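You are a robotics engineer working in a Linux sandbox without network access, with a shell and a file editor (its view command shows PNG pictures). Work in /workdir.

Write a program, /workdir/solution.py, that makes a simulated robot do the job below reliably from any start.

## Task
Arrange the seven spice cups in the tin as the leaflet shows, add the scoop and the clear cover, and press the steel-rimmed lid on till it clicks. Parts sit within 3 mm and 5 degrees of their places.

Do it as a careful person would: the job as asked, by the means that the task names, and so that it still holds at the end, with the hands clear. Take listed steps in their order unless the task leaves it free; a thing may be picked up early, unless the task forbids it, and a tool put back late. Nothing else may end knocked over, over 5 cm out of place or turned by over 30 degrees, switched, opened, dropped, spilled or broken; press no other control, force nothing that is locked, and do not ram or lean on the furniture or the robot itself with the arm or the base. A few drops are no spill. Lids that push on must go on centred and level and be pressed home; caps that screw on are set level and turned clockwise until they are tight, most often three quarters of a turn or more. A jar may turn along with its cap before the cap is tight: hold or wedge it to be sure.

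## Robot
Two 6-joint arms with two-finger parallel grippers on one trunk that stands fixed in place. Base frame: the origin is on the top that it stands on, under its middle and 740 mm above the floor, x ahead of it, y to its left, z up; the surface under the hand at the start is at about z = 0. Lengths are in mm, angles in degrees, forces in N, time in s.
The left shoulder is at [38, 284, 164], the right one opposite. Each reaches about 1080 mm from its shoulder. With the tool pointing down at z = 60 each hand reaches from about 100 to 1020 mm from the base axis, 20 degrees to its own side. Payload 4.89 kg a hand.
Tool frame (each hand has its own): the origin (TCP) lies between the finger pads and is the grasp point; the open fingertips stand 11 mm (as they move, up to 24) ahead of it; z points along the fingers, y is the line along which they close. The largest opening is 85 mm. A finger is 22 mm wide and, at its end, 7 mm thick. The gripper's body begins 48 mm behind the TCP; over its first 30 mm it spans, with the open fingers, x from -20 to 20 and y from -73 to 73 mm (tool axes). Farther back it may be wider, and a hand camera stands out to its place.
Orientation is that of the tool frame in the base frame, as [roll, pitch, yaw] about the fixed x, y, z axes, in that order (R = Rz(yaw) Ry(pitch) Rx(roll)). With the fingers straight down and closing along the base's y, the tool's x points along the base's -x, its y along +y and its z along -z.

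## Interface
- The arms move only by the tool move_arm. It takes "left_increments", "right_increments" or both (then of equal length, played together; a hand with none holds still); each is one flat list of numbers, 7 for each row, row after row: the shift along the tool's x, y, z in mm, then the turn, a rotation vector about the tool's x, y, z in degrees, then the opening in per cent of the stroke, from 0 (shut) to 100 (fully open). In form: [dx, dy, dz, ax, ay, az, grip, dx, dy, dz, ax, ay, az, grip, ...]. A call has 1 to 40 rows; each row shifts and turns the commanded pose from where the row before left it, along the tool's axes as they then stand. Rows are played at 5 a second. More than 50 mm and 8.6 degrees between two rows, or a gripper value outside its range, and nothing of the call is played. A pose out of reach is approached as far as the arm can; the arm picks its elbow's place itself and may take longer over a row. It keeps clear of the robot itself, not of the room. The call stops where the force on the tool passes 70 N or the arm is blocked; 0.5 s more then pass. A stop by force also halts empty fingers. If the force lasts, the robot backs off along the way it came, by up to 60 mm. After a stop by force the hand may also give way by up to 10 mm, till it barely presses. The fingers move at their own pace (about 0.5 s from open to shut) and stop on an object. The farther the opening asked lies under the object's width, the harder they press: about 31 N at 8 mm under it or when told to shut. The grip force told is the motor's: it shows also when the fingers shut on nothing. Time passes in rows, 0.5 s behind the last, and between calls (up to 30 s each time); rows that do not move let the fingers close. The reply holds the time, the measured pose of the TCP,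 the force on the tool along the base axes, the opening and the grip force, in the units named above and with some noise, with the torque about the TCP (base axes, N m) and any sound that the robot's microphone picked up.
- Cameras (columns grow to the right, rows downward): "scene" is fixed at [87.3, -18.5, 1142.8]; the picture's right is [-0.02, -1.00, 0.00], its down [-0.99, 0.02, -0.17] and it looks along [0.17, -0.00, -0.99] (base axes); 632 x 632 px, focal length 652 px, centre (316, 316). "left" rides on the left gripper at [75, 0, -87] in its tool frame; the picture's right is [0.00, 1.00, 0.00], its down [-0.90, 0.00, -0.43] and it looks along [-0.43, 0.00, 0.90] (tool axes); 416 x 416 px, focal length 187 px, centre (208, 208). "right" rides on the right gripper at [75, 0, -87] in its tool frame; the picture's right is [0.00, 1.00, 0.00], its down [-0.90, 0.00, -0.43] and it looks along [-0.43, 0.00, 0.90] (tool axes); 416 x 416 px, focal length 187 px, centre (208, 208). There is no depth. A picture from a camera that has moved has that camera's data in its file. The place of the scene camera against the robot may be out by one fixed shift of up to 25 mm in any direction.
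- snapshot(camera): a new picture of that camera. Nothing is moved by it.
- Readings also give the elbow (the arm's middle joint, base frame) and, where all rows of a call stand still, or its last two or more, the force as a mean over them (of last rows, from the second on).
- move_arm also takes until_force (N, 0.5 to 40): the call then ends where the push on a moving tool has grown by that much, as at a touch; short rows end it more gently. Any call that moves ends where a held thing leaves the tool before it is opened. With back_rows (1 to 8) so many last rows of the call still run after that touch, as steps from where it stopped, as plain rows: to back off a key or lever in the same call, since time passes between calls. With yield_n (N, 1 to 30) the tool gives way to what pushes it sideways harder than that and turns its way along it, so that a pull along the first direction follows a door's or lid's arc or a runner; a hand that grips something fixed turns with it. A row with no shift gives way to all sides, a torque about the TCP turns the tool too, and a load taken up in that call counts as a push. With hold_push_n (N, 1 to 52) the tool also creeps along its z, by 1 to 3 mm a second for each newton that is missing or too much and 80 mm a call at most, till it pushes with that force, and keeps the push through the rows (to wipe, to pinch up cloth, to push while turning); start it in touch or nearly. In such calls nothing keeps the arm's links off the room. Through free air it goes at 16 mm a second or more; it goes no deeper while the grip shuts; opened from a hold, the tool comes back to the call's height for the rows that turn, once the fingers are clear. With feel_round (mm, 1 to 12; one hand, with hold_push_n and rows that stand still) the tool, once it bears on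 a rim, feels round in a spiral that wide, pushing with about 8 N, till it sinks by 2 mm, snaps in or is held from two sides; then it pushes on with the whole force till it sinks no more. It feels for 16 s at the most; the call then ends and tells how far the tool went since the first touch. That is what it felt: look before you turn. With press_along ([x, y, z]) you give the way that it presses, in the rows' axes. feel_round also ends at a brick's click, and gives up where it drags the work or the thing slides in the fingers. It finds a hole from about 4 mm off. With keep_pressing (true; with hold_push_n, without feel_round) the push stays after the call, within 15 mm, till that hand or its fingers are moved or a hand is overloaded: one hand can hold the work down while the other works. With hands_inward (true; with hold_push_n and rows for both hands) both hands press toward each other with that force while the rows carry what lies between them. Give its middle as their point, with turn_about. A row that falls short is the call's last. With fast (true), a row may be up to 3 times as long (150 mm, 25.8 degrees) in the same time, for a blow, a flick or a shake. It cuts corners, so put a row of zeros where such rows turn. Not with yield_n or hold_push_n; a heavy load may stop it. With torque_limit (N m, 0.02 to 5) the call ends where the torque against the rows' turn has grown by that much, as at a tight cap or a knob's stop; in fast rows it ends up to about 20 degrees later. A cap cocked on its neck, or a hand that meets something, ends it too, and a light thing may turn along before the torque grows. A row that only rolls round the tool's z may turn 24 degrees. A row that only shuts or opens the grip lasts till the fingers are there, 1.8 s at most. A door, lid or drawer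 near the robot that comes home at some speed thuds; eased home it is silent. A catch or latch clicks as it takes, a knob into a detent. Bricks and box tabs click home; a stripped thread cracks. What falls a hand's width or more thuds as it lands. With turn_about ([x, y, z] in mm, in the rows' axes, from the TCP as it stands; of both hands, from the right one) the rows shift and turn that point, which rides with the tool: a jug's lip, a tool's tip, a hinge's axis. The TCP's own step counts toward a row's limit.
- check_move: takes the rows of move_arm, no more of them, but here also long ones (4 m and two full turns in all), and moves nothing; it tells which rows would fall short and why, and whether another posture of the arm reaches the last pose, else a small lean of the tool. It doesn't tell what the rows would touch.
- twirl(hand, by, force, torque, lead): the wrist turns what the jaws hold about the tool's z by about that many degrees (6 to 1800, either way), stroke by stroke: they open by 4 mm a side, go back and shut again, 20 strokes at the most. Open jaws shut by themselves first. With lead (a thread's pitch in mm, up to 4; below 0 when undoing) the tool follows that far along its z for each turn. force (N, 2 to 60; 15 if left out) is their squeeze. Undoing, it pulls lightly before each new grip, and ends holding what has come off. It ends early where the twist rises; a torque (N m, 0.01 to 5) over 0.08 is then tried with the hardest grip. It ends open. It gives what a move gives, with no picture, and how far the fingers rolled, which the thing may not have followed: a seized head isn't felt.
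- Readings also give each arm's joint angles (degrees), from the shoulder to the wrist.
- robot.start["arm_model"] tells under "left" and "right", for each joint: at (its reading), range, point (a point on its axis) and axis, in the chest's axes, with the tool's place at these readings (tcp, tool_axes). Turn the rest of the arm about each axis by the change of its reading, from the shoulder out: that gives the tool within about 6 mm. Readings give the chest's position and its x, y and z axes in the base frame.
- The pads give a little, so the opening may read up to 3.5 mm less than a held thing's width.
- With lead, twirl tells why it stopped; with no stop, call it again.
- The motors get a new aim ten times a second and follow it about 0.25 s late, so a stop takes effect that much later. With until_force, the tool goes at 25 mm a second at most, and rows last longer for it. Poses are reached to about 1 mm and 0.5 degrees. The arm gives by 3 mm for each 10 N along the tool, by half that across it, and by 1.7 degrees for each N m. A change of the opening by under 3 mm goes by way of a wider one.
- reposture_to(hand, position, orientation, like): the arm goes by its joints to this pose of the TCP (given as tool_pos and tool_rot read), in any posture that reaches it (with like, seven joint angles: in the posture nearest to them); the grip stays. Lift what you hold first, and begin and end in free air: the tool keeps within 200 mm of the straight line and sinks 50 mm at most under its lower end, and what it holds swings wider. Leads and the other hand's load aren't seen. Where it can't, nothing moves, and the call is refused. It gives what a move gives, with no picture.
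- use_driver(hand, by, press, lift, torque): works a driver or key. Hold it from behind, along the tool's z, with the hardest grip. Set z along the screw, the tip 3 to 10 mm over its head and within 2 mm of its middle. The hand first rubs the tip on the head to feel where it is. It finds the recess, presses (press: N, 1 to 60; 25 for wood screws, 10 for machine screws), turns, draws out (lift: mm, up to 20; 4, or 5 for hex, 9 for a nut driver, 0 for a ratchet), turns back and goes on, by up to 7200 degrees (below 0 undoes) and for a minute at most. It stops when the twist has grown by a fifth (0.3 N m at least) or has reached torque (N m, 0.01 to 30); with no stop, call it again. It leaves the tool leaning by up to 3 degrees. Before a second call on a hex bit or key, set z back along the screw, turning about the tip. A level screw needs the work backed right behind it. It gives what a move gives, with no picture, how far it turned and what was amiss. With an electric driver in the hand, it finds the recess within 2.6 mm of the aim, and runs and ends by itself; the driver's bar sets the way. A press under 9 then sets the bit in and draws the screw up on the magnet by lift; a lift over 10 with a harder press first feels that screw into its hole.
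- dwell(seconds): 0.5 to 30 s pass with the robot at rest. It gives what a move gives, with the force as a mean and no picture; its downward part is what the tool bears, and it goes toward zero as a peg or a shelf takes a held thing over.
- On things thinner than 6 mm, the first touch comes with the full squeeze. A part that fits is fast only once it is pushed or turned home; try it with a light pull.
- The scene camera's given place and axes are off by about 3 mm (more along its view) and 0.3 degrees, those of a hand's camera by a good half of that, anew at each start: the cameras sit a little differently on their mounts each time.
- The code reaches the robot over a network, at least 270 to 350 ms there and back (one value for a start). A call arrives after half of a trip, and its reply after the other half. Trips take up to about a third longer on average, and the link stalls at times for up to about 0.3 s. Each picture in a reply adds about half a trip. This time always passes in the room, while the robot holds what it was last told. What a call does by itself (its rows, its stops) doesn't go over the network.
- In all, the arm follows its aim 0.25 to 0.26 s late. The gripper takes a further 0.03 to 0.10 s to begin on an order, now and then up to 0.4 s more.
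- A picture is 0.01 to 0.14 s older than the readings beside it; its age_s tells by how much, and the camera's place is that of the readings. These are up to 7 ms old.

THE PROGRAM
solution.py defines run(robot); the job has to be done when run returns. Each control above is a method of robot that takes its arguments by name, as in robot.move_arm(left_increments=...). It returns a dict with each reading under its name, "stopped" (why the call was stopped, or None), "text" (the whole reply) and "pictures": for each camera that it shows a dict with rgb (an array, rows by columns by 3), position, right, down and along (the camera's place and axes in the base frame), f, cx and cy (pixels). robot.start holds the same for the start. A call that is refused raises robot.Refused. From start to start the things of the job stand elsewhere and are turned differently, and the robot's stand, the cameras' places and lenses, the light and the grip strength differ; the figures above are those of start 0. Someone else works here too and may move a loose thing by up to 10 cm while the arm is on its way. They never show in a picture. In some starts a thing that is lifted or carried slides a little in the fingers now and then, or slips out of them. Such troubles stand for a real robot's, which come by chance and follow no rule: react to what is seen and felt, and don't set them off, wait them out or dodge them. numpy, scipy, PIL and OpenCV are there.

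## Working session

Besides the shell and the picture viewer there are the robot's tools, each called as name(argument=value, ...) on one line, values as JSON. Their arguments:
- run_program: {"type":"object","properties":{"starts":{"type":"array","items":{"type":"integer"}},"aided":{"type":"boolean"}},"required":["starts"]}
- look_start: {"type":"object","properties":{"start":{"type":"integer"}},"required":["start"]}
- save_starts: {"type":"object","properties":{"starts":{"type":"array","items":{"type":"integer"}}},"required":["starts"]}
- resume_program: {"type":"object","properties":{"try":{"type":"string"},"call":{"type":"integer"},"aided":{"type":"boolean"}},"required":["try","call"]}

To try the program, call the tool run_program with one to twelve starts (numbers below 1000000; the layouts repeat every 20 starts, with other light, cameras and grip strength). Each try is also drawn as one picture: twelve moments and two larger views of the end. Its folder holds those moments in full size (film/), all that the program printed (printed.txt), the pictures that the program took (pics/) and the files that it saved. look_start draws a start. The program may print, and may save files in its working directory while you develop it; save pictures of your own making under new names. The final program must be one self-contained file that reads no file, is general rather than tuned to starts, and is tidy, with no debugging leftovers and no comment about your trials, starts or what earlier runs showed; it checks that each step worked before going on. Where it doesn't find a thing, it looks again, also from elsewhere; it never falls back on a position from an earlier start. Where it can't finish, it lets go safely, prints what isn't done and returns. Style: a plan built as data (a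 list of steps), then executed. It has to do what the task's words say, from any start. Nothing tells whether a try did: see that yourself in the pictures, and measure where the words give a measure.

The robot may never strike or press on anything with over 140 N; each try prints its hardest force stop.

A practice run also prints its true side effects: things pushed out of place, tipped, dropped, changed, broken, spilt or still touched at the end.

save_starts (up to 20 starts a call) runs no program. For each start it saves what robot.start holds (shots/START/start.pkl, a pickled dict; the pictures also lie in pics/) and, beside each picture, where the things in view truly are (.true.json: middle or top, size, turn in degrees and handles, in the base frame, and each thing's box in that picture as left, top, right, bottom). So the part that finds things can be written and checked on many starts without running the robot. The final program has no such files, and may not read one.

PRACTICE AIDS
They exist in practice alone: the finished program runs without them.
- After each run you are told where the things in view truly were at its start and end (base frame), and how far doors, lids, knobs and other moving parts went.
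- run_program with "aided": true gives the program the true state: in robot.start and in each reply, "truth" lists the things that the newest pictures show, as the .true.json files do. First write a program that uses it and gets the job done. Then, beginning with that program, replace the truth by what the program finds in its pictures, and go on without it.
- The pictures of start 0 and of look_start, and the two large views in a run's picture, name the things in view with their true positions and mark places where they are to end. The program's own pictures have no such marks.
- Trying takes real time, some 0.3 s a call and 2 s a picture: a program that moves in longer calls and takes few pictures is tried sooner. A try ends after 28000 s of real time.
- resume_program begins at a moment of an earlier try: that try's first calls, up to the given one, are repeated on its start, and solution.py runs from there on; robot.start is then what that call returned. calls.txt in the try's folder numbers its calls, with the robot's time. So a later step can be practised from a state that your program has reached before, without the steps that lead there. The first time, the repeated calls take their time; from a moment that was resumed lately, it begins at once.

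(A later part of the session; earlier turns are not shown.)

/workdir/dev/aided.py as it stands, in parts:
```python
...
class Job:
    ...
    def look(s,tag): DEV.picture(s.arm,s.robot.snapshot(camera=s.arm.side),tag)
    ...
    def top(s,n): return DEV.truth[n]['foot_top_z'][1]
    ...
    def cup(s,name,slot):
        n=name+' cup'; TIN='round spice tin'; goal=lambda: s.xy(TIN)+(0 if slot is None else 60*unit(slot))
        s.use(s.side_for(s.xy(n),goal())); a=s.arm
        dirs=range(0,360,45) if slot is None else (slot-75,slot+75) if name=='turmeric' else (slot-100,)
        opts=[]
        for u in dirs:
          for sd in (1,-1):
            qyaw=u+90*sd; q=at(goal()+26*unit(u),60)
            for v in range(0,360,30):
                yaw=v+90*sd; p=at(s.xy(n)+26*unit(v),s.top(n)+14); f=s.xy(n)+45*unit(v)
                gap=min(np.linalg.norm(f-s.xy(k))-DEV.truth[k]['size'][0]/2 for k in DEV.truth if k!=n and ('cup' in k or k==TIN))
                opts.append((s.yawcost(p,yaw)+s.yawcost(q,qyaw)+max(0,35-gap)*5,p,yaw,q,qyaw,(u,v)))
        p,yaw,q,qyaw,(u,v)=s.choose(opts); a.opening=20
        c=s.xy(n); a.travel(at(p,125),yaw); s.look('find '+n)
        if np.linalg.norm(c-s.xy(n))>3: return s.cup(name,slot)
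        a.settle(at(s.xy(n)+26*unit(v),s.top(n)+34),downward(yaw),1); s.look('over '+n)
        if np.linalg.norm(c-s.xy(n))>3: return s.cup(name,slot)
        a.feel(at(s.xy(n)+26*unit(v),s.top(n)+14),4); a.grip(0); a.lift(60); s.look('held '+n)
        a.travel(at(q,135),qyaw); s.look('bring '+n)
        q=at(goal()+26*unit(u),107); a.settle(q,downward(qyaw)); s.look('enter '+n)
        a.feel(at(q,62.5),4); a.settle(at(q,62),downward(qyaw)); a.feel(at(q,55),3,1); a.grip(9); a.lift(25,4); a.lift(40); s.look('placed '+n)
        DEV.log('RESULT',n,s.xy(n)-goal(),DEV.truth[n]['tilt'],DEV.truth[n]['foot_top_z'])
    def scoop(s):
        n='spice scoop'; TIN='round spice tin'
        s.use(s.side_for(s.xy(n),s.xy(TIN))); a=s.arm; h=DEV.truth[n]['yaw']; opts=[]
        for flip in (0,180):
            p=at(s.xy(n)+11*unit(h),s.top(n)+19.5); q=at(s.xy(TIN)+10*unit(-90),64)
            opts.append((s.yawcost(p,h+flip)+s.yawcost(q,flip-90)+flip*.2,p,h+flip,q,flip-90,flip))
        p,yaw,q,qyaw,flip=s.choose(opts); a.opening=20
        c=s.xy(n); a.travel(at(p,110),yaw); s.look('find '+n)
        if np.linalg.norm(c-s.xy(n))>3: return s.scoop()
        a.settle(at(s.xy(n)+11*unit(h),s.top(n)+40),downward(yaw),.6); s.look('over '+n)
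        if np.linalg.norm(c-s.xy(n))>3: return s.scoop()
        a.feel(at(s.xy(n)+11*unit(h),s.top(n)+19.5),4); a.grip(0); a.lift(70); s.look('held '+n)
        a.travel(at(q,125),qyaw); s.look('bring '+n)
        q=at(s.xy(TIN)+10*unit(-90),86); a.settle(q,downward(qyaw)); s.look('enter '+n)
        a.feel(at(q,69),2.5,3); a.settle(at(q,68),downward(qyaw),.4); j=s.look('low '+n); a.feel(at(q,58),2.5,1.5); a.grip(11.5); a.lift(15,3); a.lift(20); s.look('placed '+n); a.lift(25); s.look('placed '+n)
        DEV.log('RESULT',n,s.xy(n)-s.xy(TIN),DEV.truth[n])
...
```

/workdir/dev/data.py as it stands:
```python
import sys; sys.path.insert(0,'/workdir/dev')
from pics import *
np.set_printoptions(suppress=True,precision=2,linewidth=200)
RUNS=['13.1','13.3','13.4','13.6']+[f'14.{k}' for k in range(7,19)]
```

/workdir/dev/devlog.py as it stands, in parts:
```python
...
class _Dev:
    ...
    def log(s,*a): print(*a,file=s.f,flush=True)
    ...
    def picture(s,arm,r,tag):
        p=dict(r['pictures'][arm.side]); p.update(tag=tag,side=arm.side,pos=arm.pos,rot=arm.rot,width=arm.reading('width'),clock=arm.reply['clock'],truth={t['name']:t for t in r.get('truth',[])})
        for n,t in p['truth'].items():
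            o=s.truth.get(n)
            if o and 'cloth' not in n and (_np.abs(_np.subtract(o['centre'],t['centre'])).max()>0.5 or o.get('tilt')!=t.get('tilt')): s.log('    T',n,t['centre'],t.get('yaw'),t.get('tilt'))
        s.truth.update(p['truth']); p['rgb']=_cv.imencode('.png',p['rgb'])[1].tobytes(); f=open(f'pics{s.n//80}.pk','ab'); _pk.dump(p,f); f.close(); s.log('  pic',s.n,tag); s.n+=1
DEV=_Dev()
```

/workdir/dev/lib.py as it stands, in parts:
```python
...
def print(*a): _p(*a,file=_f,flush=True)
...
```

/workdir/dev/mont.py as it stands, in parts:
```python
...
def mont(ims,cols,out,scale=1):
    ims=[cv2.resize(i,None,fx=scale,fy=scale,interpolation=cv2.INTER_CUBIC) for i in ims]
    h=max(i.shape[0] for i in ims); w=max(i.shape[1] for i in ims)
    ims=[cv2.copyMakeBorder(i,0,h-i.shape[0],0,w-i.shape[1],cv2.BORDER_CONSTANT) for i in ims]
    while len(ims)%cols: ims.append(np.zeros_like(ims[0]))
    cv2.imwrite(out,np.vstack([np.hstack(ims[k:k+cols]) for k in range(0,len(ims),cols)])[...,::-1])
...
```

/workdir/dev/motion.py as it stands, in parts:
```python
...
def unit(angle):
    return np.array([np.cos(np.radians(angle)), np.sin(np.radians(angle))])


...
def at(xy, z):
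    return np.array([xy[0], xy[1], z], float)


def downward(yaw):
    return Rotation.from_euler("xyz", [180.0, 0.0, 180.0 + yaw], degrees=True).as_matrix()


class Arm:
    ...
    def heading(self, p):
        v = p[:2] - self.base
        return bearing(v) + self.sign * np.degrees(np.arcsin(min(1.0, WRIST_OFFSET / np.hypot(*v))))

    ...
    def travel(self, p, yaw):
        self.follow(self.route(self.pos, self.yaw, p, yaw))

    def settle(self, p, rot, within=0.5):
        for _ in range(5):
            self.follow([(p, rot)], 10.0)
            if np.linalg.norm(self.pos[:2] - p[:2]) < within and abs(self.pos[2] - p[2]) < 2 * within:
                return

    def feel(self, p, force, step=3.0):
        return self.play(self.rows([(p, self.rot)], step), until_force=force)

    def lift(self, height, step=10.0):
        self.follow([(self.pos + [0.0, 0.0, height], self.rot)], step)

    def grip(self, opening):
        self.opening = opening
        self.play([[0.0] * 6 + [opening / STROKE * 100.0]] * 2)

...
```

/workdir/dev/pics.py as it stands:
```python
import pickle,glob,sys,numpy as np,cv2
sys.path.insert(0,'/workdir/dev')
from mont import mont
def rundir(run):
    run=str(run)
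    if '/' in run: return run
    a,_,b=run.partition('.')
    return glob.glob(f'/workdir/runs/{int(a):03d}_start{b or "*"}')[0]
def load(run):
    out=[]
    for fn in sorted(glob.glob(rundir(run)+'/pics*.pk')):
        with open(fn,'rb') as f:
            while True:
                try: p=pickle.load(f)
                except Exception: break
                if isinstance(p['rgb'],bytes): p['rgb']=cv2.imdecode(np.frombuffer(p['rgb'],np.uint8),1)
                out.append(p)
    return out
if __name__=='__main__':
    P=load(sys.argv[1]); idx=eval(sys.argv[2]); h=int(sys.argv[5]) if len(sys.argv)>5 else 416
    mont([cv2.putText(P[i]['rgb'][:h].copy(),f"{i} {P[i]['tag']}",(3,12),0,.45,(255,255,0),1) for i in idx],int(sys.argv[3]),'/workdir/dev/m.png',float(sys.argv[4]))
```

View /workdir/dev/m.png

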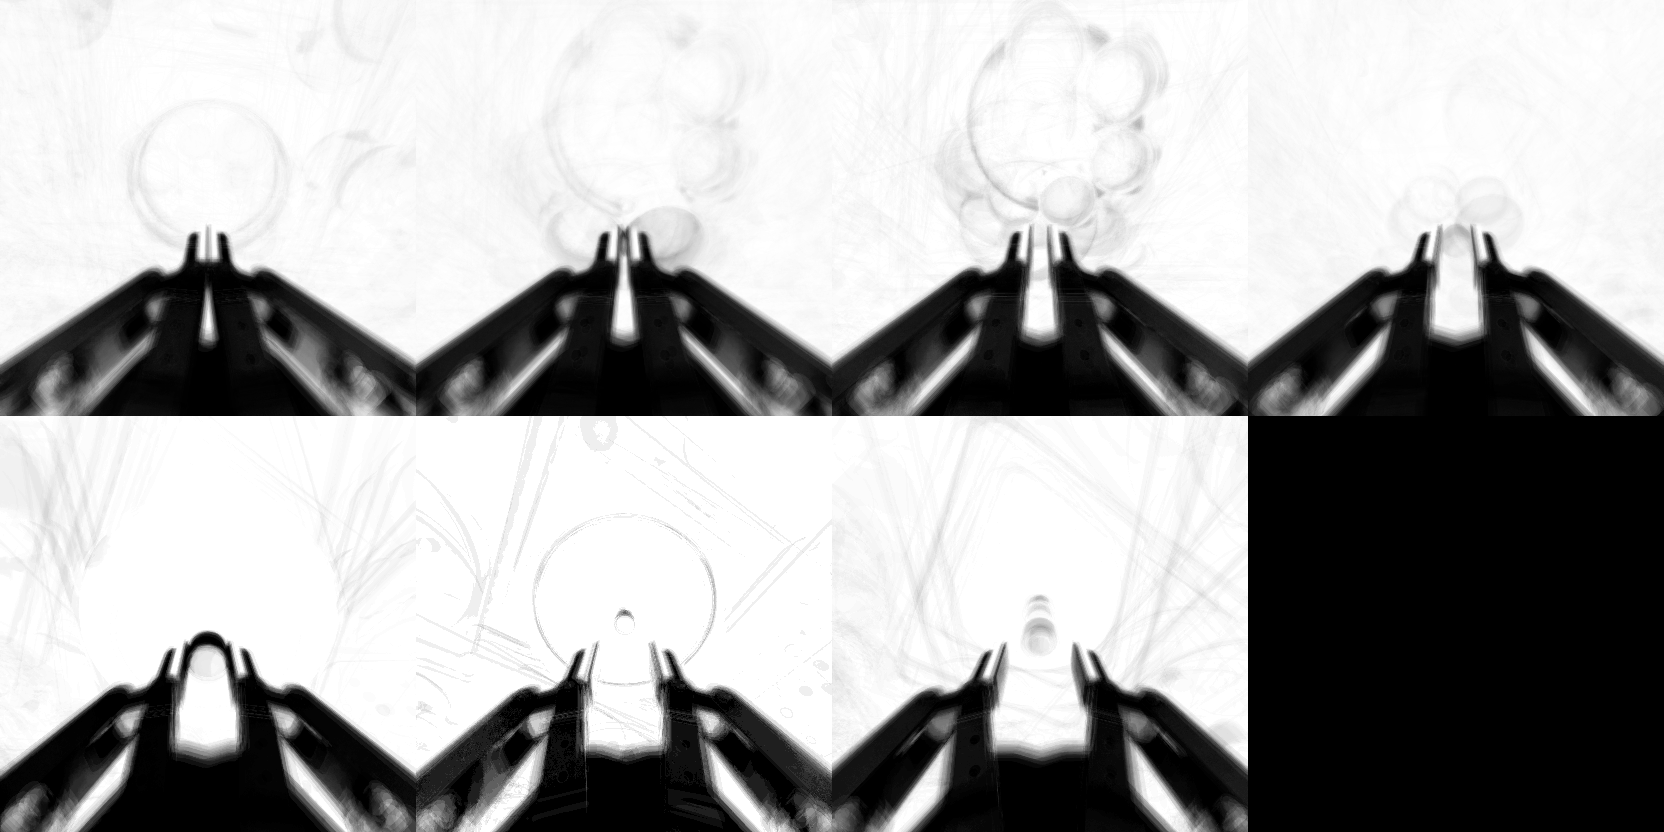

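```bash
cd /workdir && cat > dev/v0.py <<'E'
import numpy as np, cv2
from scipy.spatial.transform import Rotation
from scipy.signal import fftconvolve
from scipy import ndimage
class View:
    def __init__(self, picture, opening, mount=np.zeros(6)):
        self.picture = picture
        self.rgb = picture["rgb"].astype(np.float32) / 255.0
        self.lab = cv2.cvtColor(self.rgb, cv2.COLOR_RGB2Lab)
        self.f, self.centre = picture["f"], np.array([picture["cx"], picture["cy"]]) - 0.5
        rows, cols = np.indices(self.rgb.shape[:2])
        across, down = np.abs(cols - self.centre[0]) / self.f, (rows - self.centre[1]) / self.f
        fingers = (down > 0.055) & (across < 0.067 + 0.0046 * opening + 0.35 * down)
        links = (down > 0.285) & (across < -0.12 + 0.0064 * opening + 1.5 * down)
        self.clear = (~(fingers | links)).astype(np.float32)
        self.clear[:2] = self.clear[-2:] = self.clear[:, :2] = self.clear[:, -2:] = 0.0
        self.remount(mount)
    def remount(self, mount):
        axes = np.array([self.picture[name] for name in ("right", "down", "along")])
        self.origin = self.picture["position"] + mount[:3] @ axes
        self.axes = Rotation.from_rotvec(mount[3:], degrees=True).as_matrix() @ axes
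    def pixels(self, points):
        local = (points - self.origin) @ self.axes.T
        return local[..., :2] / np.maximum(local[..., 2:], 1.0) * self.f + self.centre
    def sample(self, image, points):
        where = np.clip(self.pixels(points), -9.0, 9999.0).astype(np.float32)
        return cv2.remap(image, where, None, cv2.INTER_LINEAR)
def grid(lo,hi,z,pitch):
    x,y=np.meshgrid(np.arange(lo[0],hi[0],pitch),np.arange(lo[1],hi[1],pitch),indexing='ij')
    return np.dstack([x,y,np.full_like(x,z)])
def field(view,G,eps=2.5,sig=0.8):
    lab=view.sample(view.lab,G)
    gx,gy=np.gradient(lab,axis=(0,1))
    blur=lambda a: cv2.GaussianBlur(a.sum(2),(0,0),sig)
    F=(blur(gx*gx-gy*gy)+2j*blur(gx*gy))/(blur(gx*gx+gy*gy)+eps**2)
    seen=view.sample(view.clear,G)>0.99
    return F*seen,seen
def ring(radii):
    pts=[];nrm=[]
    for r in radii:
        a=np.linspace(0,2*np.pi,int(8*r),endpoint=False); pts.append(r*np.exp(1j*a)); nrm.append(np.exp(1j*a))
    return np.concatenate(pts),np.concatenate(nrm)
def kernel(outline,pitch):
    p,n=outline; h=int(np.abs(p).max()/pitch)+2; K=np.zeros((2*h+1,2*h+1),complex); W=np.zeros(K.shape)
    i,j=np.round(-p.real/pitch).astype(int)+h,np.round(-p.imag/pitch).astype(int)+h
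    np.add.at(K,(i,j),np.conj(n*n)/len(p)); np.add.at(W,(i,j),1/len(p)); return K,W
E
cat > dev/t1.py <<'E'
from data import *
from v0 import *
import time
CUPS=['salt','sesame','cumin','fennel','chilli','mustard seed','turmeric']
def peaks(S,G,n,d):
    S=S.copy(); out=[]
    for k in range(n):
        i=np.unravel_index(S.argmax(),S.shape); out.append((S[i],G[i][:2])); S[np.linalg.norm(G[...,:2]-G[i][:2],axis=2)<d]=-9
    return out
for r in RUNS:
    P=load(r)[:7]; T={}
    for p in P: T.update(p['truth'])
    V=[View(p,0) for p in P]; t=time.time(); line=r.ljust(6)
    for what,z,radii,names in (('cup',44,[28.3],[c+' cup' for c in CUPS]),('tin',72,[92],['round spice tin']),('cover',7,[88,81],['clear inner cover']),('lid',20,[96,68],['steel-rimmed lid'])):
        pitch=1.5; G=grid((-100,-650),(750,650),z,pitch); K,W=kernel(ring(radii),pitch); F=0;N=0
        for v in V:
            f,s=field(v,G); d=G-v.origin; w=s*(np.abs(d[...,2])/np.linalg.norm(d,axis=2))**4; F=F+f*w; N=N+w
        S=fftconvolve(F,K,'same').real/(fftconvolve(N,W,'same')+.15)
        pk=peaks(S,G,len(names)+3,40); tr=[];fa=[]
        for s,xy in pk:
            e=min(np.linalg.norm(xy-T[n]['centre'][:2]) for n in names)
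            (tr if e<8 else fa).append((s,e,xy))
        line+=f" | {what} n={len(tr)} min {min([a[0] for a in tr]+[9]):.2f} err {max([a[1] for a in tr]+[0]):.1f} false {fa[0][0]:.2f} {fa[0][2].round()}"
    print(line,round(time.time()-t,1))
E
cd dev && python3 t1.py
```

```text
13.1   | cup n=7 min 0.57 err 3.0 false 0.45 [596. 193.] | tin n=1 min 0.63 err 1.1 false 0.33 [-19.  -0.] | cover n=1 min 0.85 err 0.7 false 0.54 [ 496. -228.] | lid n=1 min 0.66 err 2.2 false 0.39 [ 280. -232.] 10.1
13.3   | cup n=7 min 0.54 err 2.0 false 0.38 [578. 246.] | tin n=1 min 0.70 err 1.0 false 0.36 [ 484. -286.] | cover n=1 min 0.87 err 1.5 false 0.53 [ 484. -275.] | lid n=1 min 0.76 err 0.5 false 0.40 [ 266. -254.] 8.6
13.4   | cup n=7 min 0.62 err 2.0 false 0.44 [611. 106.] | tin n=1 min 0.66 err 0.7 false 0.39 [ 294. -350.] | cover n=1 min 0.85 err 1.1 false 0.52 [ 509. -341.] | lid n=1 min 0.75 err 2.5 false 0.38 [ 293. -353.] 7.8
13.6   | cup n=7 min 0.63 err 2.5 false 0.36 [608.  54.] | tin n=1 min 0.66 err 1.8 false 0.38 [ 286. -348.] | cover n=1 min 0.85 err 3.0 false 0.47 [ 506. -326.] | lid n=1 min 0.74 err 3.5 false 0.37 [ 280. -340.] 8.8
14.7   | cup n=7 min 0.52 err 2.1 false 0.45 [587.  96.] | tin n=1 min 0.73 err 1.4 false 0.41 [ 282. -356.] | cover n=1 min 0.83 err 1.4 false 0.45 [ 500. -350.] | lid n=1 min 0.73 err 1.0 false 0.38 [ 278. -344.] 9.8
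14.8   | cup n=7 min 0.60 err 2.5 false 0.45 [568. 108.] | tin n=1 min 0.72 err 2.1 false 0.40 [ 494. -298.] | cover n=1 min 0.86 err 1.5 false 0.49 [ 491. -294.] | lid n=1 min 0.79 err 3.0 false 0.41 [ 308. -282.] 10.2
14.9   | cup n=7 min 0.64 err 3.0 false 0.45 [542. 156.] | tin n=1 min 0.76 err 2.1 false 0.39 [ 460. -287.] | cover n=1 min 0.86 err 2.1 false 0.48 [ 460. -274.] | lid n=1 min 0.77 err 1.4 false 0.42 [ 238. -281.] 9.5
14.10  | cup n=7 min 0.60 err 2.9 false 0.42 [606. 106.] | tin n=1 min 0.73 err 1.8 false 0.38 [ 272. -311.] | cover n=1 min 0.87 err 0.7 false 0.53 [ 488. -338.] | lid n=1 min 0.73 err 1.5 false 0.41 [ 266. -299.] 9.5
14.11  | cup n=7 min 0.61 err 3.6 false 0.45 [600. 160.] | tin n=1 min 0.70 err 2.0 false 0.37 [ 281. -320.] | cover n=1 min 0.85 err 2.2 false 0.52 [ 490. -305.] | lid n=1 min 0.73 err 3.2 false 0.39 [ 305. -298.] 9.9
14.12  | cup n=7 min 0.48 err 4.7 false 0.48 [592. 140.] | tin n=1 min 0.72 err 3.2 false 0.36 [ 452. -276.] | cover n=1 min 0.87 err 1.6 false 0.50 [ 472. -293.] | lid n=1 min 0.73 err 3.0 false 0.41 [ 284. -260.] 9.4
14.13  | cup n=7 min 0.62 err 5.4 false 0.42 [528. 126.] | tin n=1 min 0.73 err 2.5 false 0.36 [ 425. -269.] | cover n=1 min 0.85 err 2.2 false 0.55 [ 438. -276.] | lid n=1 min 0.79 err 3.0 false 0.40 [ 224. -272.] 7.0
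14.14  | cup n=7 min 0.61 err 5.4 false 0.45 [602. 158.] | tin n=1 min 0.71 err 1.5 false 0.36 [ 316. -239.] | cover n=1 min 0.84 err 3.5 false 0.50 [ 500. -234.] | lid n=1 min 0.74 err 2.8 false 0.41 [ 288. -245.] 5.5
14.15  | cup n=7 min 0.60 err 6.5 false 0.45 [596. 163.] | tin n=1 min 0.75 err 4.1 false 0.35 [ 308. -234.] | cover n=1 min 0.86 err 2.7 false 0.49 [ 492. -234.] | lid n=1 min 0.77 err 3.6 false 0.40 [ 288. -251.] 7.4
14.16  | cup n=7 min 0.58 err 4.9 false 0.41 [522. 266.] | tin n=1 min 0.77 err 1.8 false 0.38 [ 242. -156.] | cover n=1 min 0.84 err 1.4 false 0.48 [ 437. -167.] | lid n=1 min 0.78 err 2.1 false 0.39 [ 252. -168.] 8.8
14.17  | cup n=7 min 0.61 err 2.2 false 0.41 [584. -68.] | tin n=1 min 0.65 err 1.4 false 0.50 [ 286. -436.] | cover n=1 min 0.82 err 1.0 false 0.49 [ 498. -440.] | lid n=1 min 0.76 err 1.8 false 0.39 [ 292. -462.] 9.9
14.18  | cup n=7 min 0.56 err 4.3 false 0.37 [611.  78.] | tin n=1 min 0.75 err 2.5 false 0.43 [ 497. -326.] | cover n=1 min 0.86 err 2.2 false 0.50 [ 515. -322.] | lid n=1 min 0.81 err 3.0 false 0.41 [ 290. -341.] 9.9
```

```bash
cd /workdir/dev && cat > t2.py <<'E'
from data import *
from v0 import *
def polar(v,c,r0,r1,n=360,dr=.25):
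    a=np.linspace(0,2*np.pi,n,endpoint=False); r=np.arange(r0,r1,dr)
    pts=c+r[:,None,None]*np.dstack([np.cos(a),np.sin(a),0*a])
    return (v.sample(v.rgb,pts)*255*(.4+.6*v.sample(v.clear,pts)[...,None])).astype(np.uint8)
if __name__=='__main__':
    ims=[]
    for r in ('14.9','14.16'):
        P=load(r)
        for i,p in enumerate(P):
            t,_,n=p['tag'].partition(' '); v=View(p,p['width'])
            if t=='calib' and i<11 or t=='enter' and n in('cumin cup','turmeric cup','spice scoop','clear inner cover','steel-rimmed lid'):
                c=np.array(p['truth']['round spice tin']['centre'])+[0,0,36]
                ims.append(cv2.putText(polar(v,c,84,100,600),f"{r} {p['tag']}",(3,12),0,.45,(255,255,0),1))
            if t in('over','enter','placed') and n in('salt cup','cumin cup','mustard seed cup','turmeric cup','sesame cup'):
                c=np.array(p['truth'][n]['centre'])+[0,0,21]
                ims.append(cv2.putText(polar(v,c,20,36,600),f"{r} {p['tag']}",(3,12),0,.45,(255,255,0),1))
    mont([np.pad(i,((0,4),(0,6),(0,0))) for i in ims],3,'m.png',1)
E
python3 t2.py
```

```text
(no output)
```

View /workdir/dev/m.png

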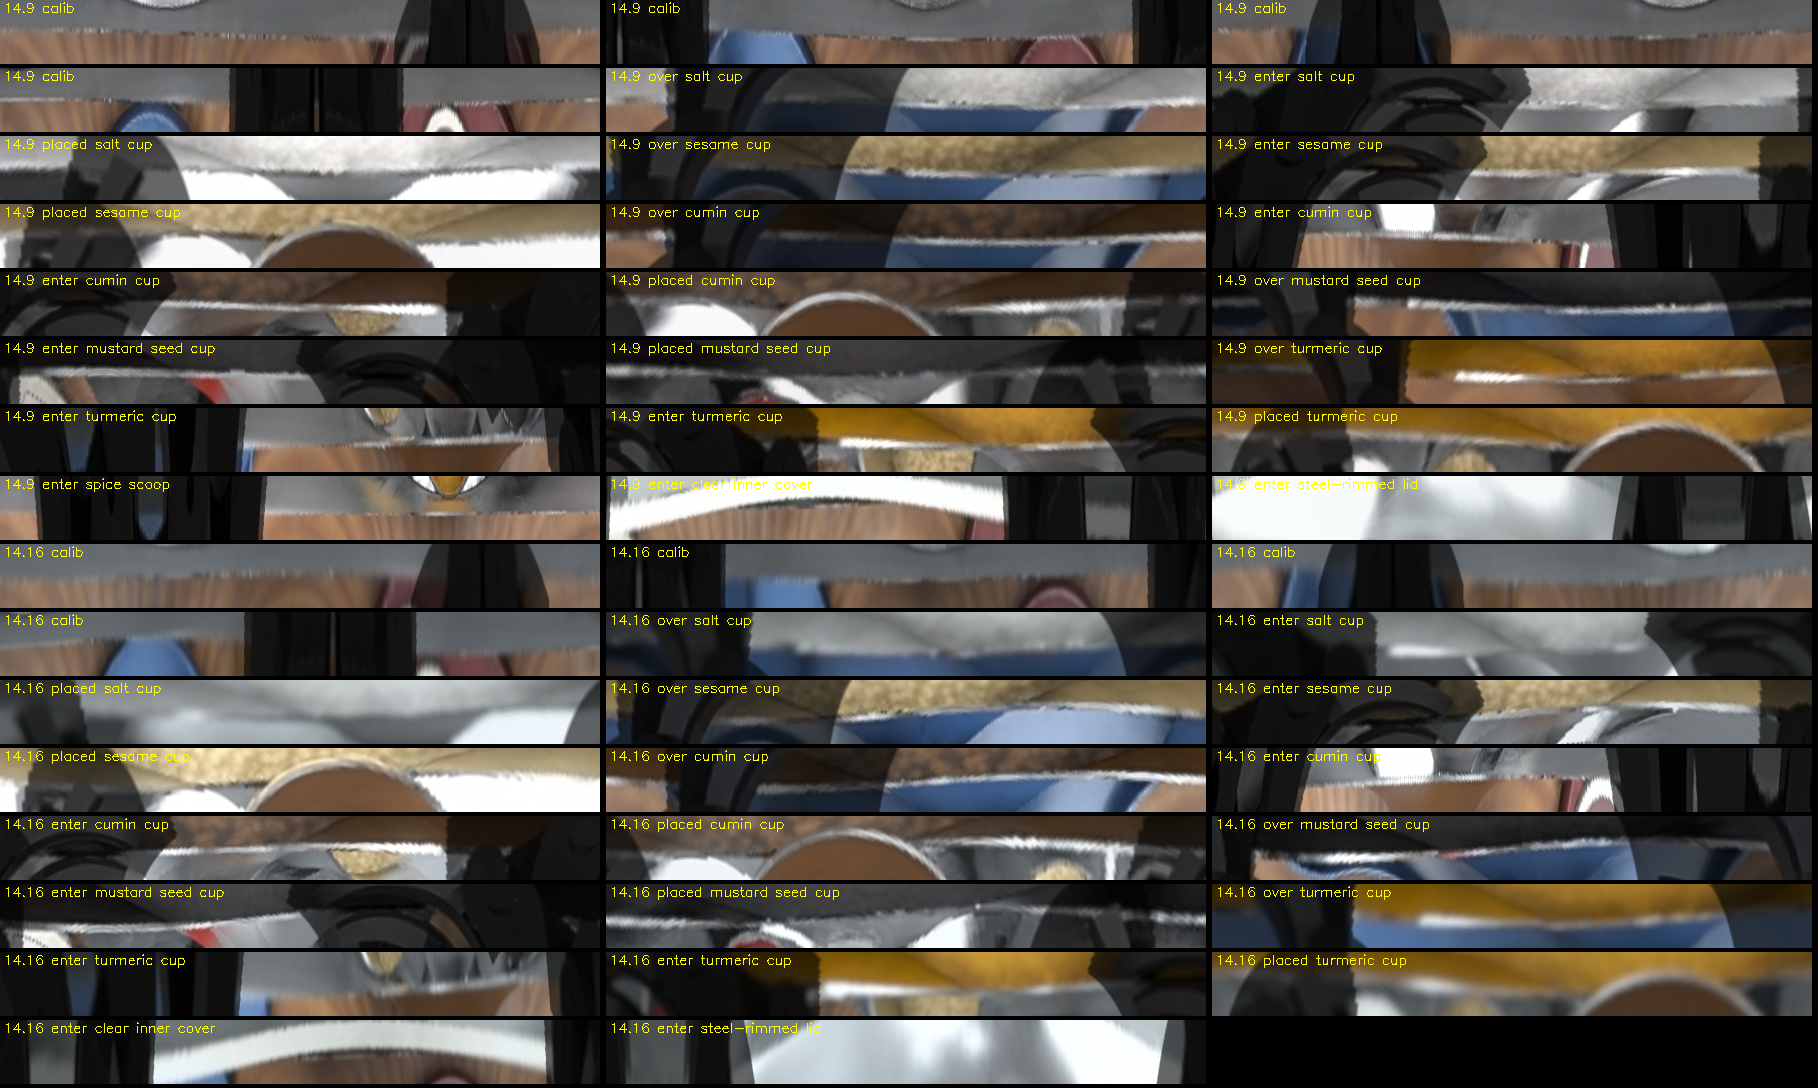

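```bash
cd /workdir/dev && cat >> v0.py <<'E'
from scipy.optimize import least_squares
UP=np.array([0,0,1.])
def tilted(t): return Rotation.from_rotvec([t[0],t[1],0],degrees=True).as_matrix()
def cue_chroma(lab,rgb,s):
    return ndimage.gaussian_filter1d(np.hypot(lab[...,1],lab[...,2]),s,axis=0,order=1)
def cue_edge(lab,rgb,s):
    return np.linalg.norm(ndimage.gaussian_filter1d(lab,s,axis=0,order=1),axis=2)
def cue_ridge(lab,rgb,s):
    return -ndimage.gaussian_filter1d(rgb.min(2),s*1.5,axis=0,order=2)
def cue_energy(lab,rgb,s):
    return ndimage.gaussian_filter1d(np.sqrt(np.linalg.norm(ndimage.gaussian_filter1d(lab,s*.5,axis=0,order=1),axis=2)),s*2,axis=0)
def cue_mix(lab,rgb,s):
    a=cue_ridge(lab,rgb,s); b=cue_energy(lab,rgb,s)
    return np.maximum(a,0)**.5*b
def cue_up(lab,rgb,s): return ndimage.gaussian_filter1d(rgb.min(2),s,axis=0,order=1)
def cue_down(lab,rgb,s): return -cue_up(lab,rgb,s)
def trace(view,centre,radius,cue,span,frame=np.eye(3),n=120,s=.5):
    dr=.2; a=np.linspace(0,2*np.pi,n,endpoint=False); r=radius+np.arange(-span-2,span+2+1e-6,dr)
    spokes=np.c_[np.cos(a),np.sin(a),0*a]@frame.T
    pts=centre+r[:,None,None]*spokes
    sm=lambda im: ndimage.gaussian_filter1d(view.sample(im,pts),.7,axis=1,mode='wrap')
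    resp=cue(sm(view.lab),sm(view.rgb),s/dr)[10:-10]; k=resp.argmax(0); st=resp.max(0)
    ok=(view.sample(view.clear,pts)[10:-10].min(0)>.99)&(k>0)&(k<len(resp)-1)&(st>0)
    if ok.sum()<5: return np.zeros((0,2)),np.zeros(0)
    w=np.minimum(1,st[ok]/np.percentile(st[ok],50))
    return view.pixels(centre+r[10:-10][k,None]*spokes)[ok],w
def miss(view,px,centre,radius,frame=np.eye(3)):
    rays=np.c_[(px-view.centre)/view.f,np.ones(len(px))]@view.axes; nz=frame[:,2]
    hit=view.origin+rays*(((centre-view.origin)@nz)/(rays@nz))[:,None]
    return np.linalg.norm(hit-centre,axis=1)-radius
def fit(view,centre,rims,free=(.01,.01),spans=(4,2,1.5),s=.5):
    q=np.zeros(5); prior=np.array([1e-2,1e-2,1/free[0],1/free[1],1/free[1]])
    for span in spans:
        fr=tilted(q[3:]); tr=[trace(view,centre+q[:3]+fr[:,2]*h,R,cue,span,fr,s=s) for R,h,cue in rims]
        def res(q):
            fr=tilted(q[3:])
            return np.concatenate([w*miss(view,px,centre+q[:3]+fr[:,2]*h,R,fr) for (px,w),(R,h,c) in zip(tr,rims)]+[q*prior*.5])
        o=least_squares(res,q,loss='cauchy',f_scale=.4); q=o.x
    return centre+q[:3],q[3:],(np.abs(o.fun[:-5])<.6).sum()/120/len(rims),o.fun[:-5]
def calibrate(views,c,R=92.5):
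    q=np.r_[np.zeros(6),c]
    for span in (6,3,2):
        tr=[]
        for v in views: v.remount(q[:6]); tr.append(trace(v,np.r_[q[6:],72],R,cue_chroma,span,s=.7))
        def res(q):
            out=[]
            for v,(px,w) in zip(views,tr): v.remount(q[:6]); out.append(w*miss(v,px,np.r_[q[6:],72],R))
            return np.concatenate(out+[q[:3]*.5,q[3:6]*4])
        o=least_squares(res,q,loss='cauchy',f_scale=.5); q=o.x
    return q[:6],q[6:],np.median(np.abs(o.fun))
E
cat > t3.py <<'E'
from data import *
from v0 import *
import pickle
M={}
for r in RUNS:
    P=load(r)
    for side in ('right','left'):
        C=[p for p in P if p['tag']=='calib' and p['side']==side]
        if not C: continue
        cs=[p['truth']['round spice tin']['centre'][:2] for p in C]; C=[p for p,c in zip(C,cs) if np.allclose(c,cs[-1],atol=2)]
        m,c,res=calibrate([View(p,0) for p in C],np.array(cs[-1])); M[r,side]=m
        print(r,side,len(C),m,c-cs[-1],round(res,2))
pickle.dump(M,open('mounts.pk','wb'))
E
python3 t3.py
```

```text
13.1 right 4 [-0.01  1.39 -6.17  0.04  0.01 -0.01] [-0.51 -0.07] 0.18
13.3 right 4 [-0.14 -0.55  0.06  0.05 -0.05 -0.02] [ 0.91 -0.41] 0.17
13.4 right 4 [ 0.09  0.45 -5.06  0.09 -0.09 -0.03] [-0.26  0.46] 0.18
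13.6 right 4 [-1.02  0.83 -5.77  0.23 -0.14 -0.04] [0.47 1.61] 0.16
14.7 right 4 [ 1.04 -0.01 -1.19 -0.03  0.02  0.05] [ 1.   -0.48] 0.17
14.7 left 4 [ 0.84  0.15  1.68  0.3  -0.02 -0.01] [-0.57  0.38] 0.17
14.8 right 3 [ 1.85 -2.14 -0.16 -0.03  0.21  0.04] [-0.5  -0.76] 0.19
14.8 left 4 [-0.15 -0.69 -3.37  0.09 -0.01 -0.01] [0.05 0.21] 0.19
14.9 right 4 [-0.14  0.28  0.52 -0.01 -0.08 -0.04] [-0.77 -0.52] 0.18
14.9 left 4 [-0.02  1.08 -2.7   0.13  0.06  0.03] [0.56 0.39] 0.2
14.10 right 4 [ 0.66  1.63 -2.91  0.08 -0.22 -0.03] [0.52 0.49] 0.2
14.10 left 4 [ 0.31 -0.41 -6.34  0.06  0.    0.02] [ 0.15 -0.78] 0.19
14.11 right 4 [ 0.68  1.37 -1.62  0.   -0.06 -0.03] [-1.3   0.27] 0.17
14.11 left 4 [-1.02 -1.59 -1.03  0.07  0.09  0.02] [1.02 0.48] 0.18
14.12 right 4 [ 1.09  2.56 -5.42  0.06 -0.07 -0.04] [-0.3   0.59] 0.19
14.12 left 4 [-0.6   1.9  -2.13 -0.01  0.26  0.01] [ 0.72 -0.89] 0.13
14.13 right 4 [-2.6   0.84  0.44  0.23 -0.24 -0.04] [-0.66 -0.44] 0.19
14.13 left 4 [ 1.49 -0.02 -1.4   0.08 -0.01 -0.  ] [0.43 1.01] 0.2
14.14 right 4 [-1.34 -1.4  -3.77  0.16  0.2   0.  ] [-0.79 -0.61] 0.2
14.14 left 4 [-0.46  1.11 -3.64 -0.    0.16  0.02] [-0.07  1.45] 0.19
14.15 right 4 [-1.04  1.63  1.58  0.03  0.12  0.02] [-0.82 -0.17] 0.18
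14.15 left 4 [ 0.18  0.04 -1.14  0.03  0.11  0.03] [0.42 1.11] 0.18
14.16 right 4 [-0.94  0.56  0.33 -0.03  0.09  0.  ] [-0.26 -0.7 ] 0.2
14.16 left 4 [-1.16 -0.69  0.42  0.04 -0.   -0.02] [0.15 0.83] 0.18
14.17 right 4 [-0.17  0.8  -1.79  0.04  0.05  0.  ] [ 0.02 -0.94] 0.19
14.17 left 4 [ 0.84  0.09 -3.58  0.13  0.05  0.03] [-0.98 -0.49] 0.17
14.18 right 4 [ 0.67  0.84  1.04  0.1  -0.01  0.01] [ 0.5  -0.17] 0.19
14.18 left 4 [ 1.85  0.98 -0.37  0.02 -0.05 -0.01] [-0.95  0.07] 0.2
```

```bash
cd /workdir/dev && cat > t4.py <<'E'
from data import *
from v0 import *
import pickle
M=pickle.load(open('mounts.pk','rb')); M2={}; RR=[]
for r in RUNS:
    P=load(r)
    for side in ('right','left'):
        if (r,side) not in M: continue
        obs=[]
        for p in P:
            t,_,n=p['tag'].partition(' ')
            if p['side']!=side or t not in('calib','find','over','placed','survey'): continue
            v=View(p,p['width'],M[r,side])
            for k,T in p['truth'].items():
                if 'cup' in k and T['foot_top_z'][1]<47: kind,c,R,cue=0,np.r_[T['centre'][:2],T['foot_top_z'][1]],28.3,cue_mix
                elif k=='round spice tin' and 'lid' not in n and 'cover' not in n: kind,c,R,cue=1,np.r_[T['centre'][:2],72],92,cue_chroma
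                else: continue
                if np.linalg.norm(c-v.origin)>380: continue
                px,w=trace(v,c,R,cue,3,n=60,s=.6)
                if len(px)>25: obs.append((v,px,w,kind,c))
        def res(q):
            out=[]; last=None
            for v,px,w,kind,c in obs:
                if v is not last: v.remount(q[:6]); last=v
                out.append(w*miss(v,px,c+np.r_[q[6:8],0],q[8+kind]))
            return np.concatenate(out)
        o=least_squares(res,np.r_[M[r,side],0,0,28.3,92],loss='cauchy',f_scale=.6); q=o.x; M2[r,side]=q; RR.append(q)
        print(r,side,len(obs),q[:6],'d',q[:6]-M[r,side],q[6:],round(np.median(np.abs(o.fun)),2),flush=True)
print(np.mean(RR,0),np.std(RR,0)); pickle.dump(M2,open('mounts2.pk','wb'))
E
time python3 t4.py
```

```text
13.1 right 110 [ 0.69  1.53 -5.51  0.    0.22 -0.19] d [ 0.7   0.14  0.66 -0.04  0.21 -0.19] [-0.68 -0.24 28.   92.11] 0.33
13.3 right 45 [-0.54 -0.6   1.06  0.13 -0.14  0.02] d [-0.4  -0.05  1.    0.08 -0.09  0.04] [ 0.65 -0.4  28.03 91.93] 0.28
13.4 right 93 [ 0.24  0.74 -4.35  0.08 -0.05  0.11] d [ 0.15  0.29  0.71 -0.02  0.04  0.14] [-0.59 -0.05 28.02 92.19] 0.33
13.6 right 109 [-0.64  1.41 -4.57  0.15 -0.01  0.07] d [ 0.38  0.58  1.2  -0.07  0.13  0.11] [ 0.18  1.2  27.97 91.91] 0.26
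14.7 right 58 [ 0.72  0.11 -0.31 -0.05 -0.02  0.17] d [-0.32  0.12  0.87 -0.02 -0.04  0.12] [ 0.71 -0.33 27.9  92.08] 0.31
14.7 left 76 [ 0.81  1.48  2.55 -0.06 -0.    0.04] d [-0.03  1.33  0.88 -0.36  0.02  0.05] [-0.44  0.02 27.76 91.99] 0.36
14.8 right 77 [ 0.63 -2.06  0.66  0.07 -0.15  0.14] d [-1.21  0.09  0.82  0.11 -0.37  0.1 ] [-0.59 -0.38 27.95 92.21] 0.26
14.8 left 59 [-0.91 -0.25 -2.32 -0.02 -0.18 -0.07] d [-0.75  0.44  1.05 -0.11 -0.17 -0.06] [ 0.27  0.38 27.92 91.85] 0.26
14.9 right 100 [ 0.02  0.45  1.6   0.02  0.   -0.18] d [ 0.16  0.17  1.08  0.03  0.08 -0.15] [-0.52 -0.55 27.97 91.94] 0.26
14.9 left 39 [-0.2   2.12 -1.46 -0.15  0.03 -0.08] d [-0.19  1.04  1.24 -0.28 -0.03 -0.1 ] [ 0.38  0.24 27.81 91.84] 0.35
14.10 right 67 [ 1.23  1.76 -2.09  0.09 -0.04  0.02] d [0.57 0.12 0.82 0.   0.18 0.05] [ 0.41  0.5  27.96 92.  ] 0.35
14.10 left 75 [ 0.42  0.67 -5.22 -0.23  0.02 -0.13] d [ 0.11  1.08  1.12 -0.29  0.01 -0.14] [-0.08 -1.03 27.92 91.84] 0.36
14.11 right 113 [ 0.52  1.26 -0.55  0.02 -0.09  0.18] d [-0.16 -0.12  1.07  0.02 -0.03  0.21] [-0.95  0.12 27.9  91.96] 0.31
14.11 left 35 [-1.22 -1.21 -0.43 -0.03  0.05 -0.01] d [-0.2   0.39  0.6  -0.11 -0.05 -0.03] [ 0.93 -0.   28.08 92.09] 0.38
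14.12 right 64 [ 0.71  2.48 -4.78  0.15 -0.13 -0.11] d [-0.38 -0.08  0.64  0.09 -0.07 -0.06] [-0.56  0.64 27.98 92.15] 0.31
14.12 left 48 [-1.84  2.06 -1.57 -0.01 -0.07  0.1 ] d [-1.24  0.16  0.56  0.   -0.34  0.09] [ 0.41 -0.78 28.04 92.11] 0.3
14.13 right 106 [-2.34  1.91  1.38 -0.06 -0.16  0.04] d [ 0.26  1.06  0.94 -0.29  0.08  0.08] [-0.65 -0.11 27.98 91.98] 0.27
14.13 left 39 [ 1.11  0.27 -1.07  0.01 -0.09 -0.14] d [-0.38  0.29  0.33 -0.07 -0.09 -0.14] [ 0.5   0.54 27.96 92.36] 0.3
14.14 right 83 [-0.88 -1.08 -3.2   0.14  0.27  0.11] d [ 0.46  0.32  0.57 -0.01  0.07  0.11] [-0.94 -0.49 27.94 92.12] 0.25
14.14 left 73 [-0.83  1.34 -3.44  0.06  0.05  0.04] d [-0.37  0.23  0.2   0.06 -0.11  0.01] [-0.3   0.95 27.91 92.3 ] 0.36
14.15 right 95 [-1.25  2.08  1.25 -0.06  0.03  0.15] d [-0.22  0.45 -0.33 -0.09 -0.09  0.13] [-0.93 -0.7  27.97 92.55] 0.28
14.15 left 35 [ 0.34  0.4  -1.08 -0.03  0.13 -0.  ] d [ 0.16  0.36  0.06 -0.06  0.02 -0.04] [ 0.41  0.67 28.05 92.31] 0.31
14.16 right 68 [-0.43  0.72  0.74 -0.04  0.27 -0.08] d [ 0.51  0.16  0.41 -0.01  0.18 -0.09] [-0.52 -0.61 27.87 92.31] 0.39
14.16 left 51 [-1.02  0.06  1.15 -0.14  0.05 -0.03] d [ 0.14  0.75  0.73 -0.18  0.05 -0.  ] [-0.05  0.88 27.99 92.11] 0.24
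14.17 right 30 [ 0.19  1.46 -0.65 -0.14  0.17 -0.03] d [ 0.36  0.67  1.14 -0.18  0.12 -0.03] [ 0.23 -0.67 27.84 91.82] 0.41
14.17 left 79 [ 0.35  0.91 -2.63 -0.03 -0.06  0.02] d [-0.48  0.82  0.95 -0.16 -0.11 -0.02] [-0.62 -0.09 28.08 92.1 ] 0.35
14.18 right 84 [0.92 0.8  1.08 0.15 0.07 0.09] d [ 0.24 -0.04  0.04  0.05  0.08  0.08] [ 0.49  0.03 27.88 92.52] 0.3
14.18 left 48 [ 1.5   1.4  -0.15 -0.08 -0.14 -0.02] d [-0.35  0.42  0.22 -0.09 -0.09 -0.01] [-0.75 -0.1  27.81 92.33] 0.26
[-0.06  0.79 -1.21 -0.   -0.    0.01 -0.13 -0.01 27.95 92.11] [0.95 1.09 2.26 0.1  0.12 0.1  0.57 0.56 0.08 0.2 ]
real	0m59.258s
user	1m13.271s
sys	0m2.510s
```

```bash
cd /workdir/dev && sed -i 's/def calibrate(views,c,R=92.5)/def calibrate(views,c,R=92.1)/; s/np.r_\[q\[6:\],72\]/np.r_[q[6:],71]/g' v0.py && python3 t3.py >/dev/null && cat > t5.py <<'E'
from data import *
from v0 import *
import pickle,collections
M=pickle.load(open('mounts.pk','rb')); M2=pickle.load(open('mounts2.pk','rb')); E=collections.defaultdict(list); rng=np.random.default_rng(0)
CU={'mix':(cue_mix,27.95),'ridge':(cue_ridge,27.95),'energy':(cue_energy,27.95)}
for r in RUNS[int(sys.argv[1])::2]:
    for i,p in enumerate(load(r)):
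        t,_,n=p['tag'].partition(' '); side=p['side']
        if t not in('find','over','placed','held','bring','enter') or 'cup' not in n or n not in p['truth']: continue
        v=View(p,p['width'],M[r,side]); off=np.r_[M2[r,side][6:8],0]; T=p['truth'][n]; c=np.r_[T['centre']]+[0,0,20]+off
        for name,(cue,R) in CU.items():
            held=t in('held','bring','enter')
            e,tl,q,_=fit(v,c+np.r_[rng.normal(0,1,2),0],[(R,0,cue)],(5,.01) if held else (.01,.01),spans=(3,2,1.5))
            E[t,name].append(np.r_[p['rot'].T@(e-c),q])
        if t in('enter','placed','bring') and 'round spice tin' in p['truth']:
            c=np.r_[p['truth']['round spice tin']['centre'][:2],71]+off
            e,tl,q,_=fit(v,c+np.r_[rng.normal(0,1,2),0],[(92.1,0,cue_chroma)],s=.7); E[t,'tin'].append(np.r_[p['rot'].T@(e-c),q])
pickle.dump(dict(E),open(f'/tmp/e{sys.argv[1]}.pk','wb'))
E
cat > rep.py <<'E'
import pickle,numpy as np
np.set_printoptions(suppress=True,precision=2,linewidth=200)
A=[pickle.load(open(f'/tmp/e{k}.pk','rb')) for k in (0,1)]
for k in sorted(A[0]):
    e=np.array(A[0][k]+A[1].get(k,[])); d=np.hypot(e[:,0],e[:,1]); print(str(k).ljust(34),len(e),'mean',e[:,:-1].mean(0),'sd',e[:,:-1].std(0),'max',np.sort(d)[-3:],'q',np.percentile(e[:,-1],[0,5,50]))
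E
export OMP_NUM_THREADS=1; (python3 t5.py 0 & python3 t5.py 1; wait); python3 rep.py
```

```text
Traceback (most recent call last):
  File "/workdir/dev/t5.py", line 10, in <module>
    v=View(p,p['width'],M[r,side]); off=np.r_[M2[r,side][6:8],0]; T=p['truth'][n]; c=np.r_[T['centre']]+[0,0,20]+off
                        ~^^^^^^^^
KeyError: ('13.1', 'left')
Traceback (most recent call last):
  File "/workdir/dev/t5.py", line 10, in <module>
    v=View(p,p['width'],M[r,side]); off=np.r_[M2[r,side][6:8],0]; T=p['truth'][n]; c=np.r_[T['centre']]+[0,0,20]+off
                        ~^^^^^^^^
KeyError: ('13.3', 'left')
Traceback (most recent call last):
  File "/workdir/dev/rep.py", line 3, in <module>
    A=[pickle.load(open(f'/tmp/e{k}.pk','rb')) for k in (0,1)]
                   ~~~~^^^^^^^^^^^^^^^^^^^^^^
FileNotFoundError: [Errno 2] No such file or directory: '/tmp/e0.pk'
```

```bash
cd /workdir/dev && sed -i "s/or n not in p\['truth'\]: continue/or n not in p['truth'] or (r,side) not in M: continue/" t5.py; export OMP_NUM_THREADS=1; (python3 t5.py 0 & python3 t5.py 1; wait); python3 rep.py
```

```text
('bring', 'energy')                104 mean [-0.34  0.28  0.78] sd [1.51 0.84 2.54] max [3.73 4.03 4.27] q [0.33 0.38 0.45]
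('bring', 'mix')                   104 mean [ 0.59 -0.02 -0.75] sd [0.64 0.77 1.35] max [2.63 3.16 3.3 ] q [0.31 0.38 0.46]
('bring', 'ridge')                 104 mean [ 0.76 -0.14 -1.07] sd [0.73 0.82 1.32] max [3.2  3.45 4.19] q [0.29 0.38 0.46]
('bring', 'tin')                   104 mean [ 0.23 -0.   -0.  ] sd [0.44 0.37 0.  ] max [1.34 1.47 1.49] q [0.42 0.51 0.62]
('enter', 'energy')                104 mean [-0.61  0.29  1.18] sd [1.52 0.75 2.48] max [3.56 3.99 4.  ] q [0.35 0.38 0.44]
('enter', 'mix')                   104 mean [ 0.44  0.04 -0.52] sd [0.71 0.69 1.33] max [2.32 2.4  2.93] q [0.36 0.38 0.46]
('enter', 'ridge')                 104 mean [ 0.62 -0.04 -0.85] sd [0.67 0.76 1.21] max [2.47 2.49 3.07] q [0.34 0.37 0.45]
('enter', 'tin')                   104 mean [ 0.17 -0.01  0.  ] sd [0.45 0.35 0.  ] max [1.14 1.21 1.21] q [0.33 0.43 0.56]
('find', 'energy')                 112 mean [0.23 0.09 0.  ] sd [0.54 0.75 0.  ] max [1.87 1.91 1.95] q [0.   0.37 0.5 ]
('find', 'mix')                    112 mean [0.23 0.03 0.  ] sd [0.5  0.31 0.  ] max [1.43 1.47 1.56] q [0.   0.55 0.73]
('find', 'ridge')                  112 mean [0.2  0.03 0.  ] sd [0.55 0.3  0.  ] max [1.67 1.8  1.84] q [0.   0.53 0.73]
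('held', 'energy')                 105 mean [0.19 0.2  0.27] sd [1.51 0.82 2.38] max [3.79 3.97 4.74] q [0.37 0.41 0.47]
('held', 'mix')                    105 mean [ 0.67 -0.07 -0.66] sd [0.71 0.7  1.25] max [2.69 3.12 3.92] q [0.37 0.42 0.47]
('held', 'ridge')                  105 mean [ 0.75 -0.1  -0.86] sd [0.67 0.7  1.28] max [2.5  3.31 4.17] q [0.32 0.4  0.47]
('over', 'energy')                 110 mean [ 0.29 -0.14  0.  ] sd [0.41 0.72 0.  ] max [1.58 1.64 1.93] q [0.   0.39 0.52]
('over', 'mix')                    110 mean [ 0.37  0.02 -0.  ] sd [0.35 0.36 0.  ] max [1.19 1.23 1.72] q [0.   0.43 0.59]
('over', 'ridge')                  110 mean [ 0.34  0.01 -0.  ] sd [0.42 0.35 0.  ] max [1.29 1.65 1.68] q [0.   0.42 0.59]
('placed', 'energy')               104 mean [ 0.32  0.04 -0.  ] sd [0.68 0.67 0.  ] max [1.84 1.88 2.48] q [0.29 0.35 0.49]
('placed', 'mix')                  104 mean [ 0.16 -0.13 -0.  ] sd [0.65 0.84 0.  ] max [2.03 2.21 2.85] q [0.31 0.43 0.57]
('placed', 'ridge')                104 mean [ 0.14 -0.15 -0.  ] sd [0.6 1.  0. ] max [2.59 2.62 2.88] q [0.36 0.41 0.55]
('placed', 'tin')                  104 mean [0.22 0.03 0.  ] sd [0.46 0.35 0.  ] max [1.08 1.1  1.33] q [0.47 0.48 0.64]
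```

```bash
cd /workdir && python3 - <<'E'
s=open('dev/aided.py').read()
s=s.replace("a.feel(at(s.xy(n)+26*unit(v),s.top(n)+14),4); a.grip(0);","D=6 if name!='turmeric' else 2; a.feel(at(s.xy(n)+26*unit(v),s.top(n)+14-D),4); a.grip(0); s.look('gripped '+n);")
s=s.replace("q=at(goal()+26*unit(u),107); a.settle","q=at(goal()+26*unit(u),107-D); a.settle")
s=s.replace("a.feel(at(q,62.5),4); a.settle(at(q,62),downward(qyaw)); a.feel(at(q,55),3,1);","a.feel(at(q,64.5-D),4); a.settle(at(q,64-D),downward(qyaw)); s.look('low '+n); a.feel(at(q,55-D),3,1);")
s=s.replace("a.lift(40); s.look('placed '+n)\n        DEV.log('RESULT',n,s.xy(n)-goal()","a.lift(40); s.look('placed '+n)\n        if name=='turmeric':\n            for rel,z in((-90,150),(0,110),(90,150)): a.travel(at(s.xy(TIN),z),a.heading(s.xy(TIN))+rel); s.look('check ring')\n        DEV.log('RESULT',n,s.xy(n)-goal()")
open('dev/aided.py','w').write(s)
E
cat dev/devlog.py dev/motion.py dev/aided.py > solution.py; python3 -c "import ast;ast.parse(open('/workdir/solution.py').read())"
```

```text
(no output)
```

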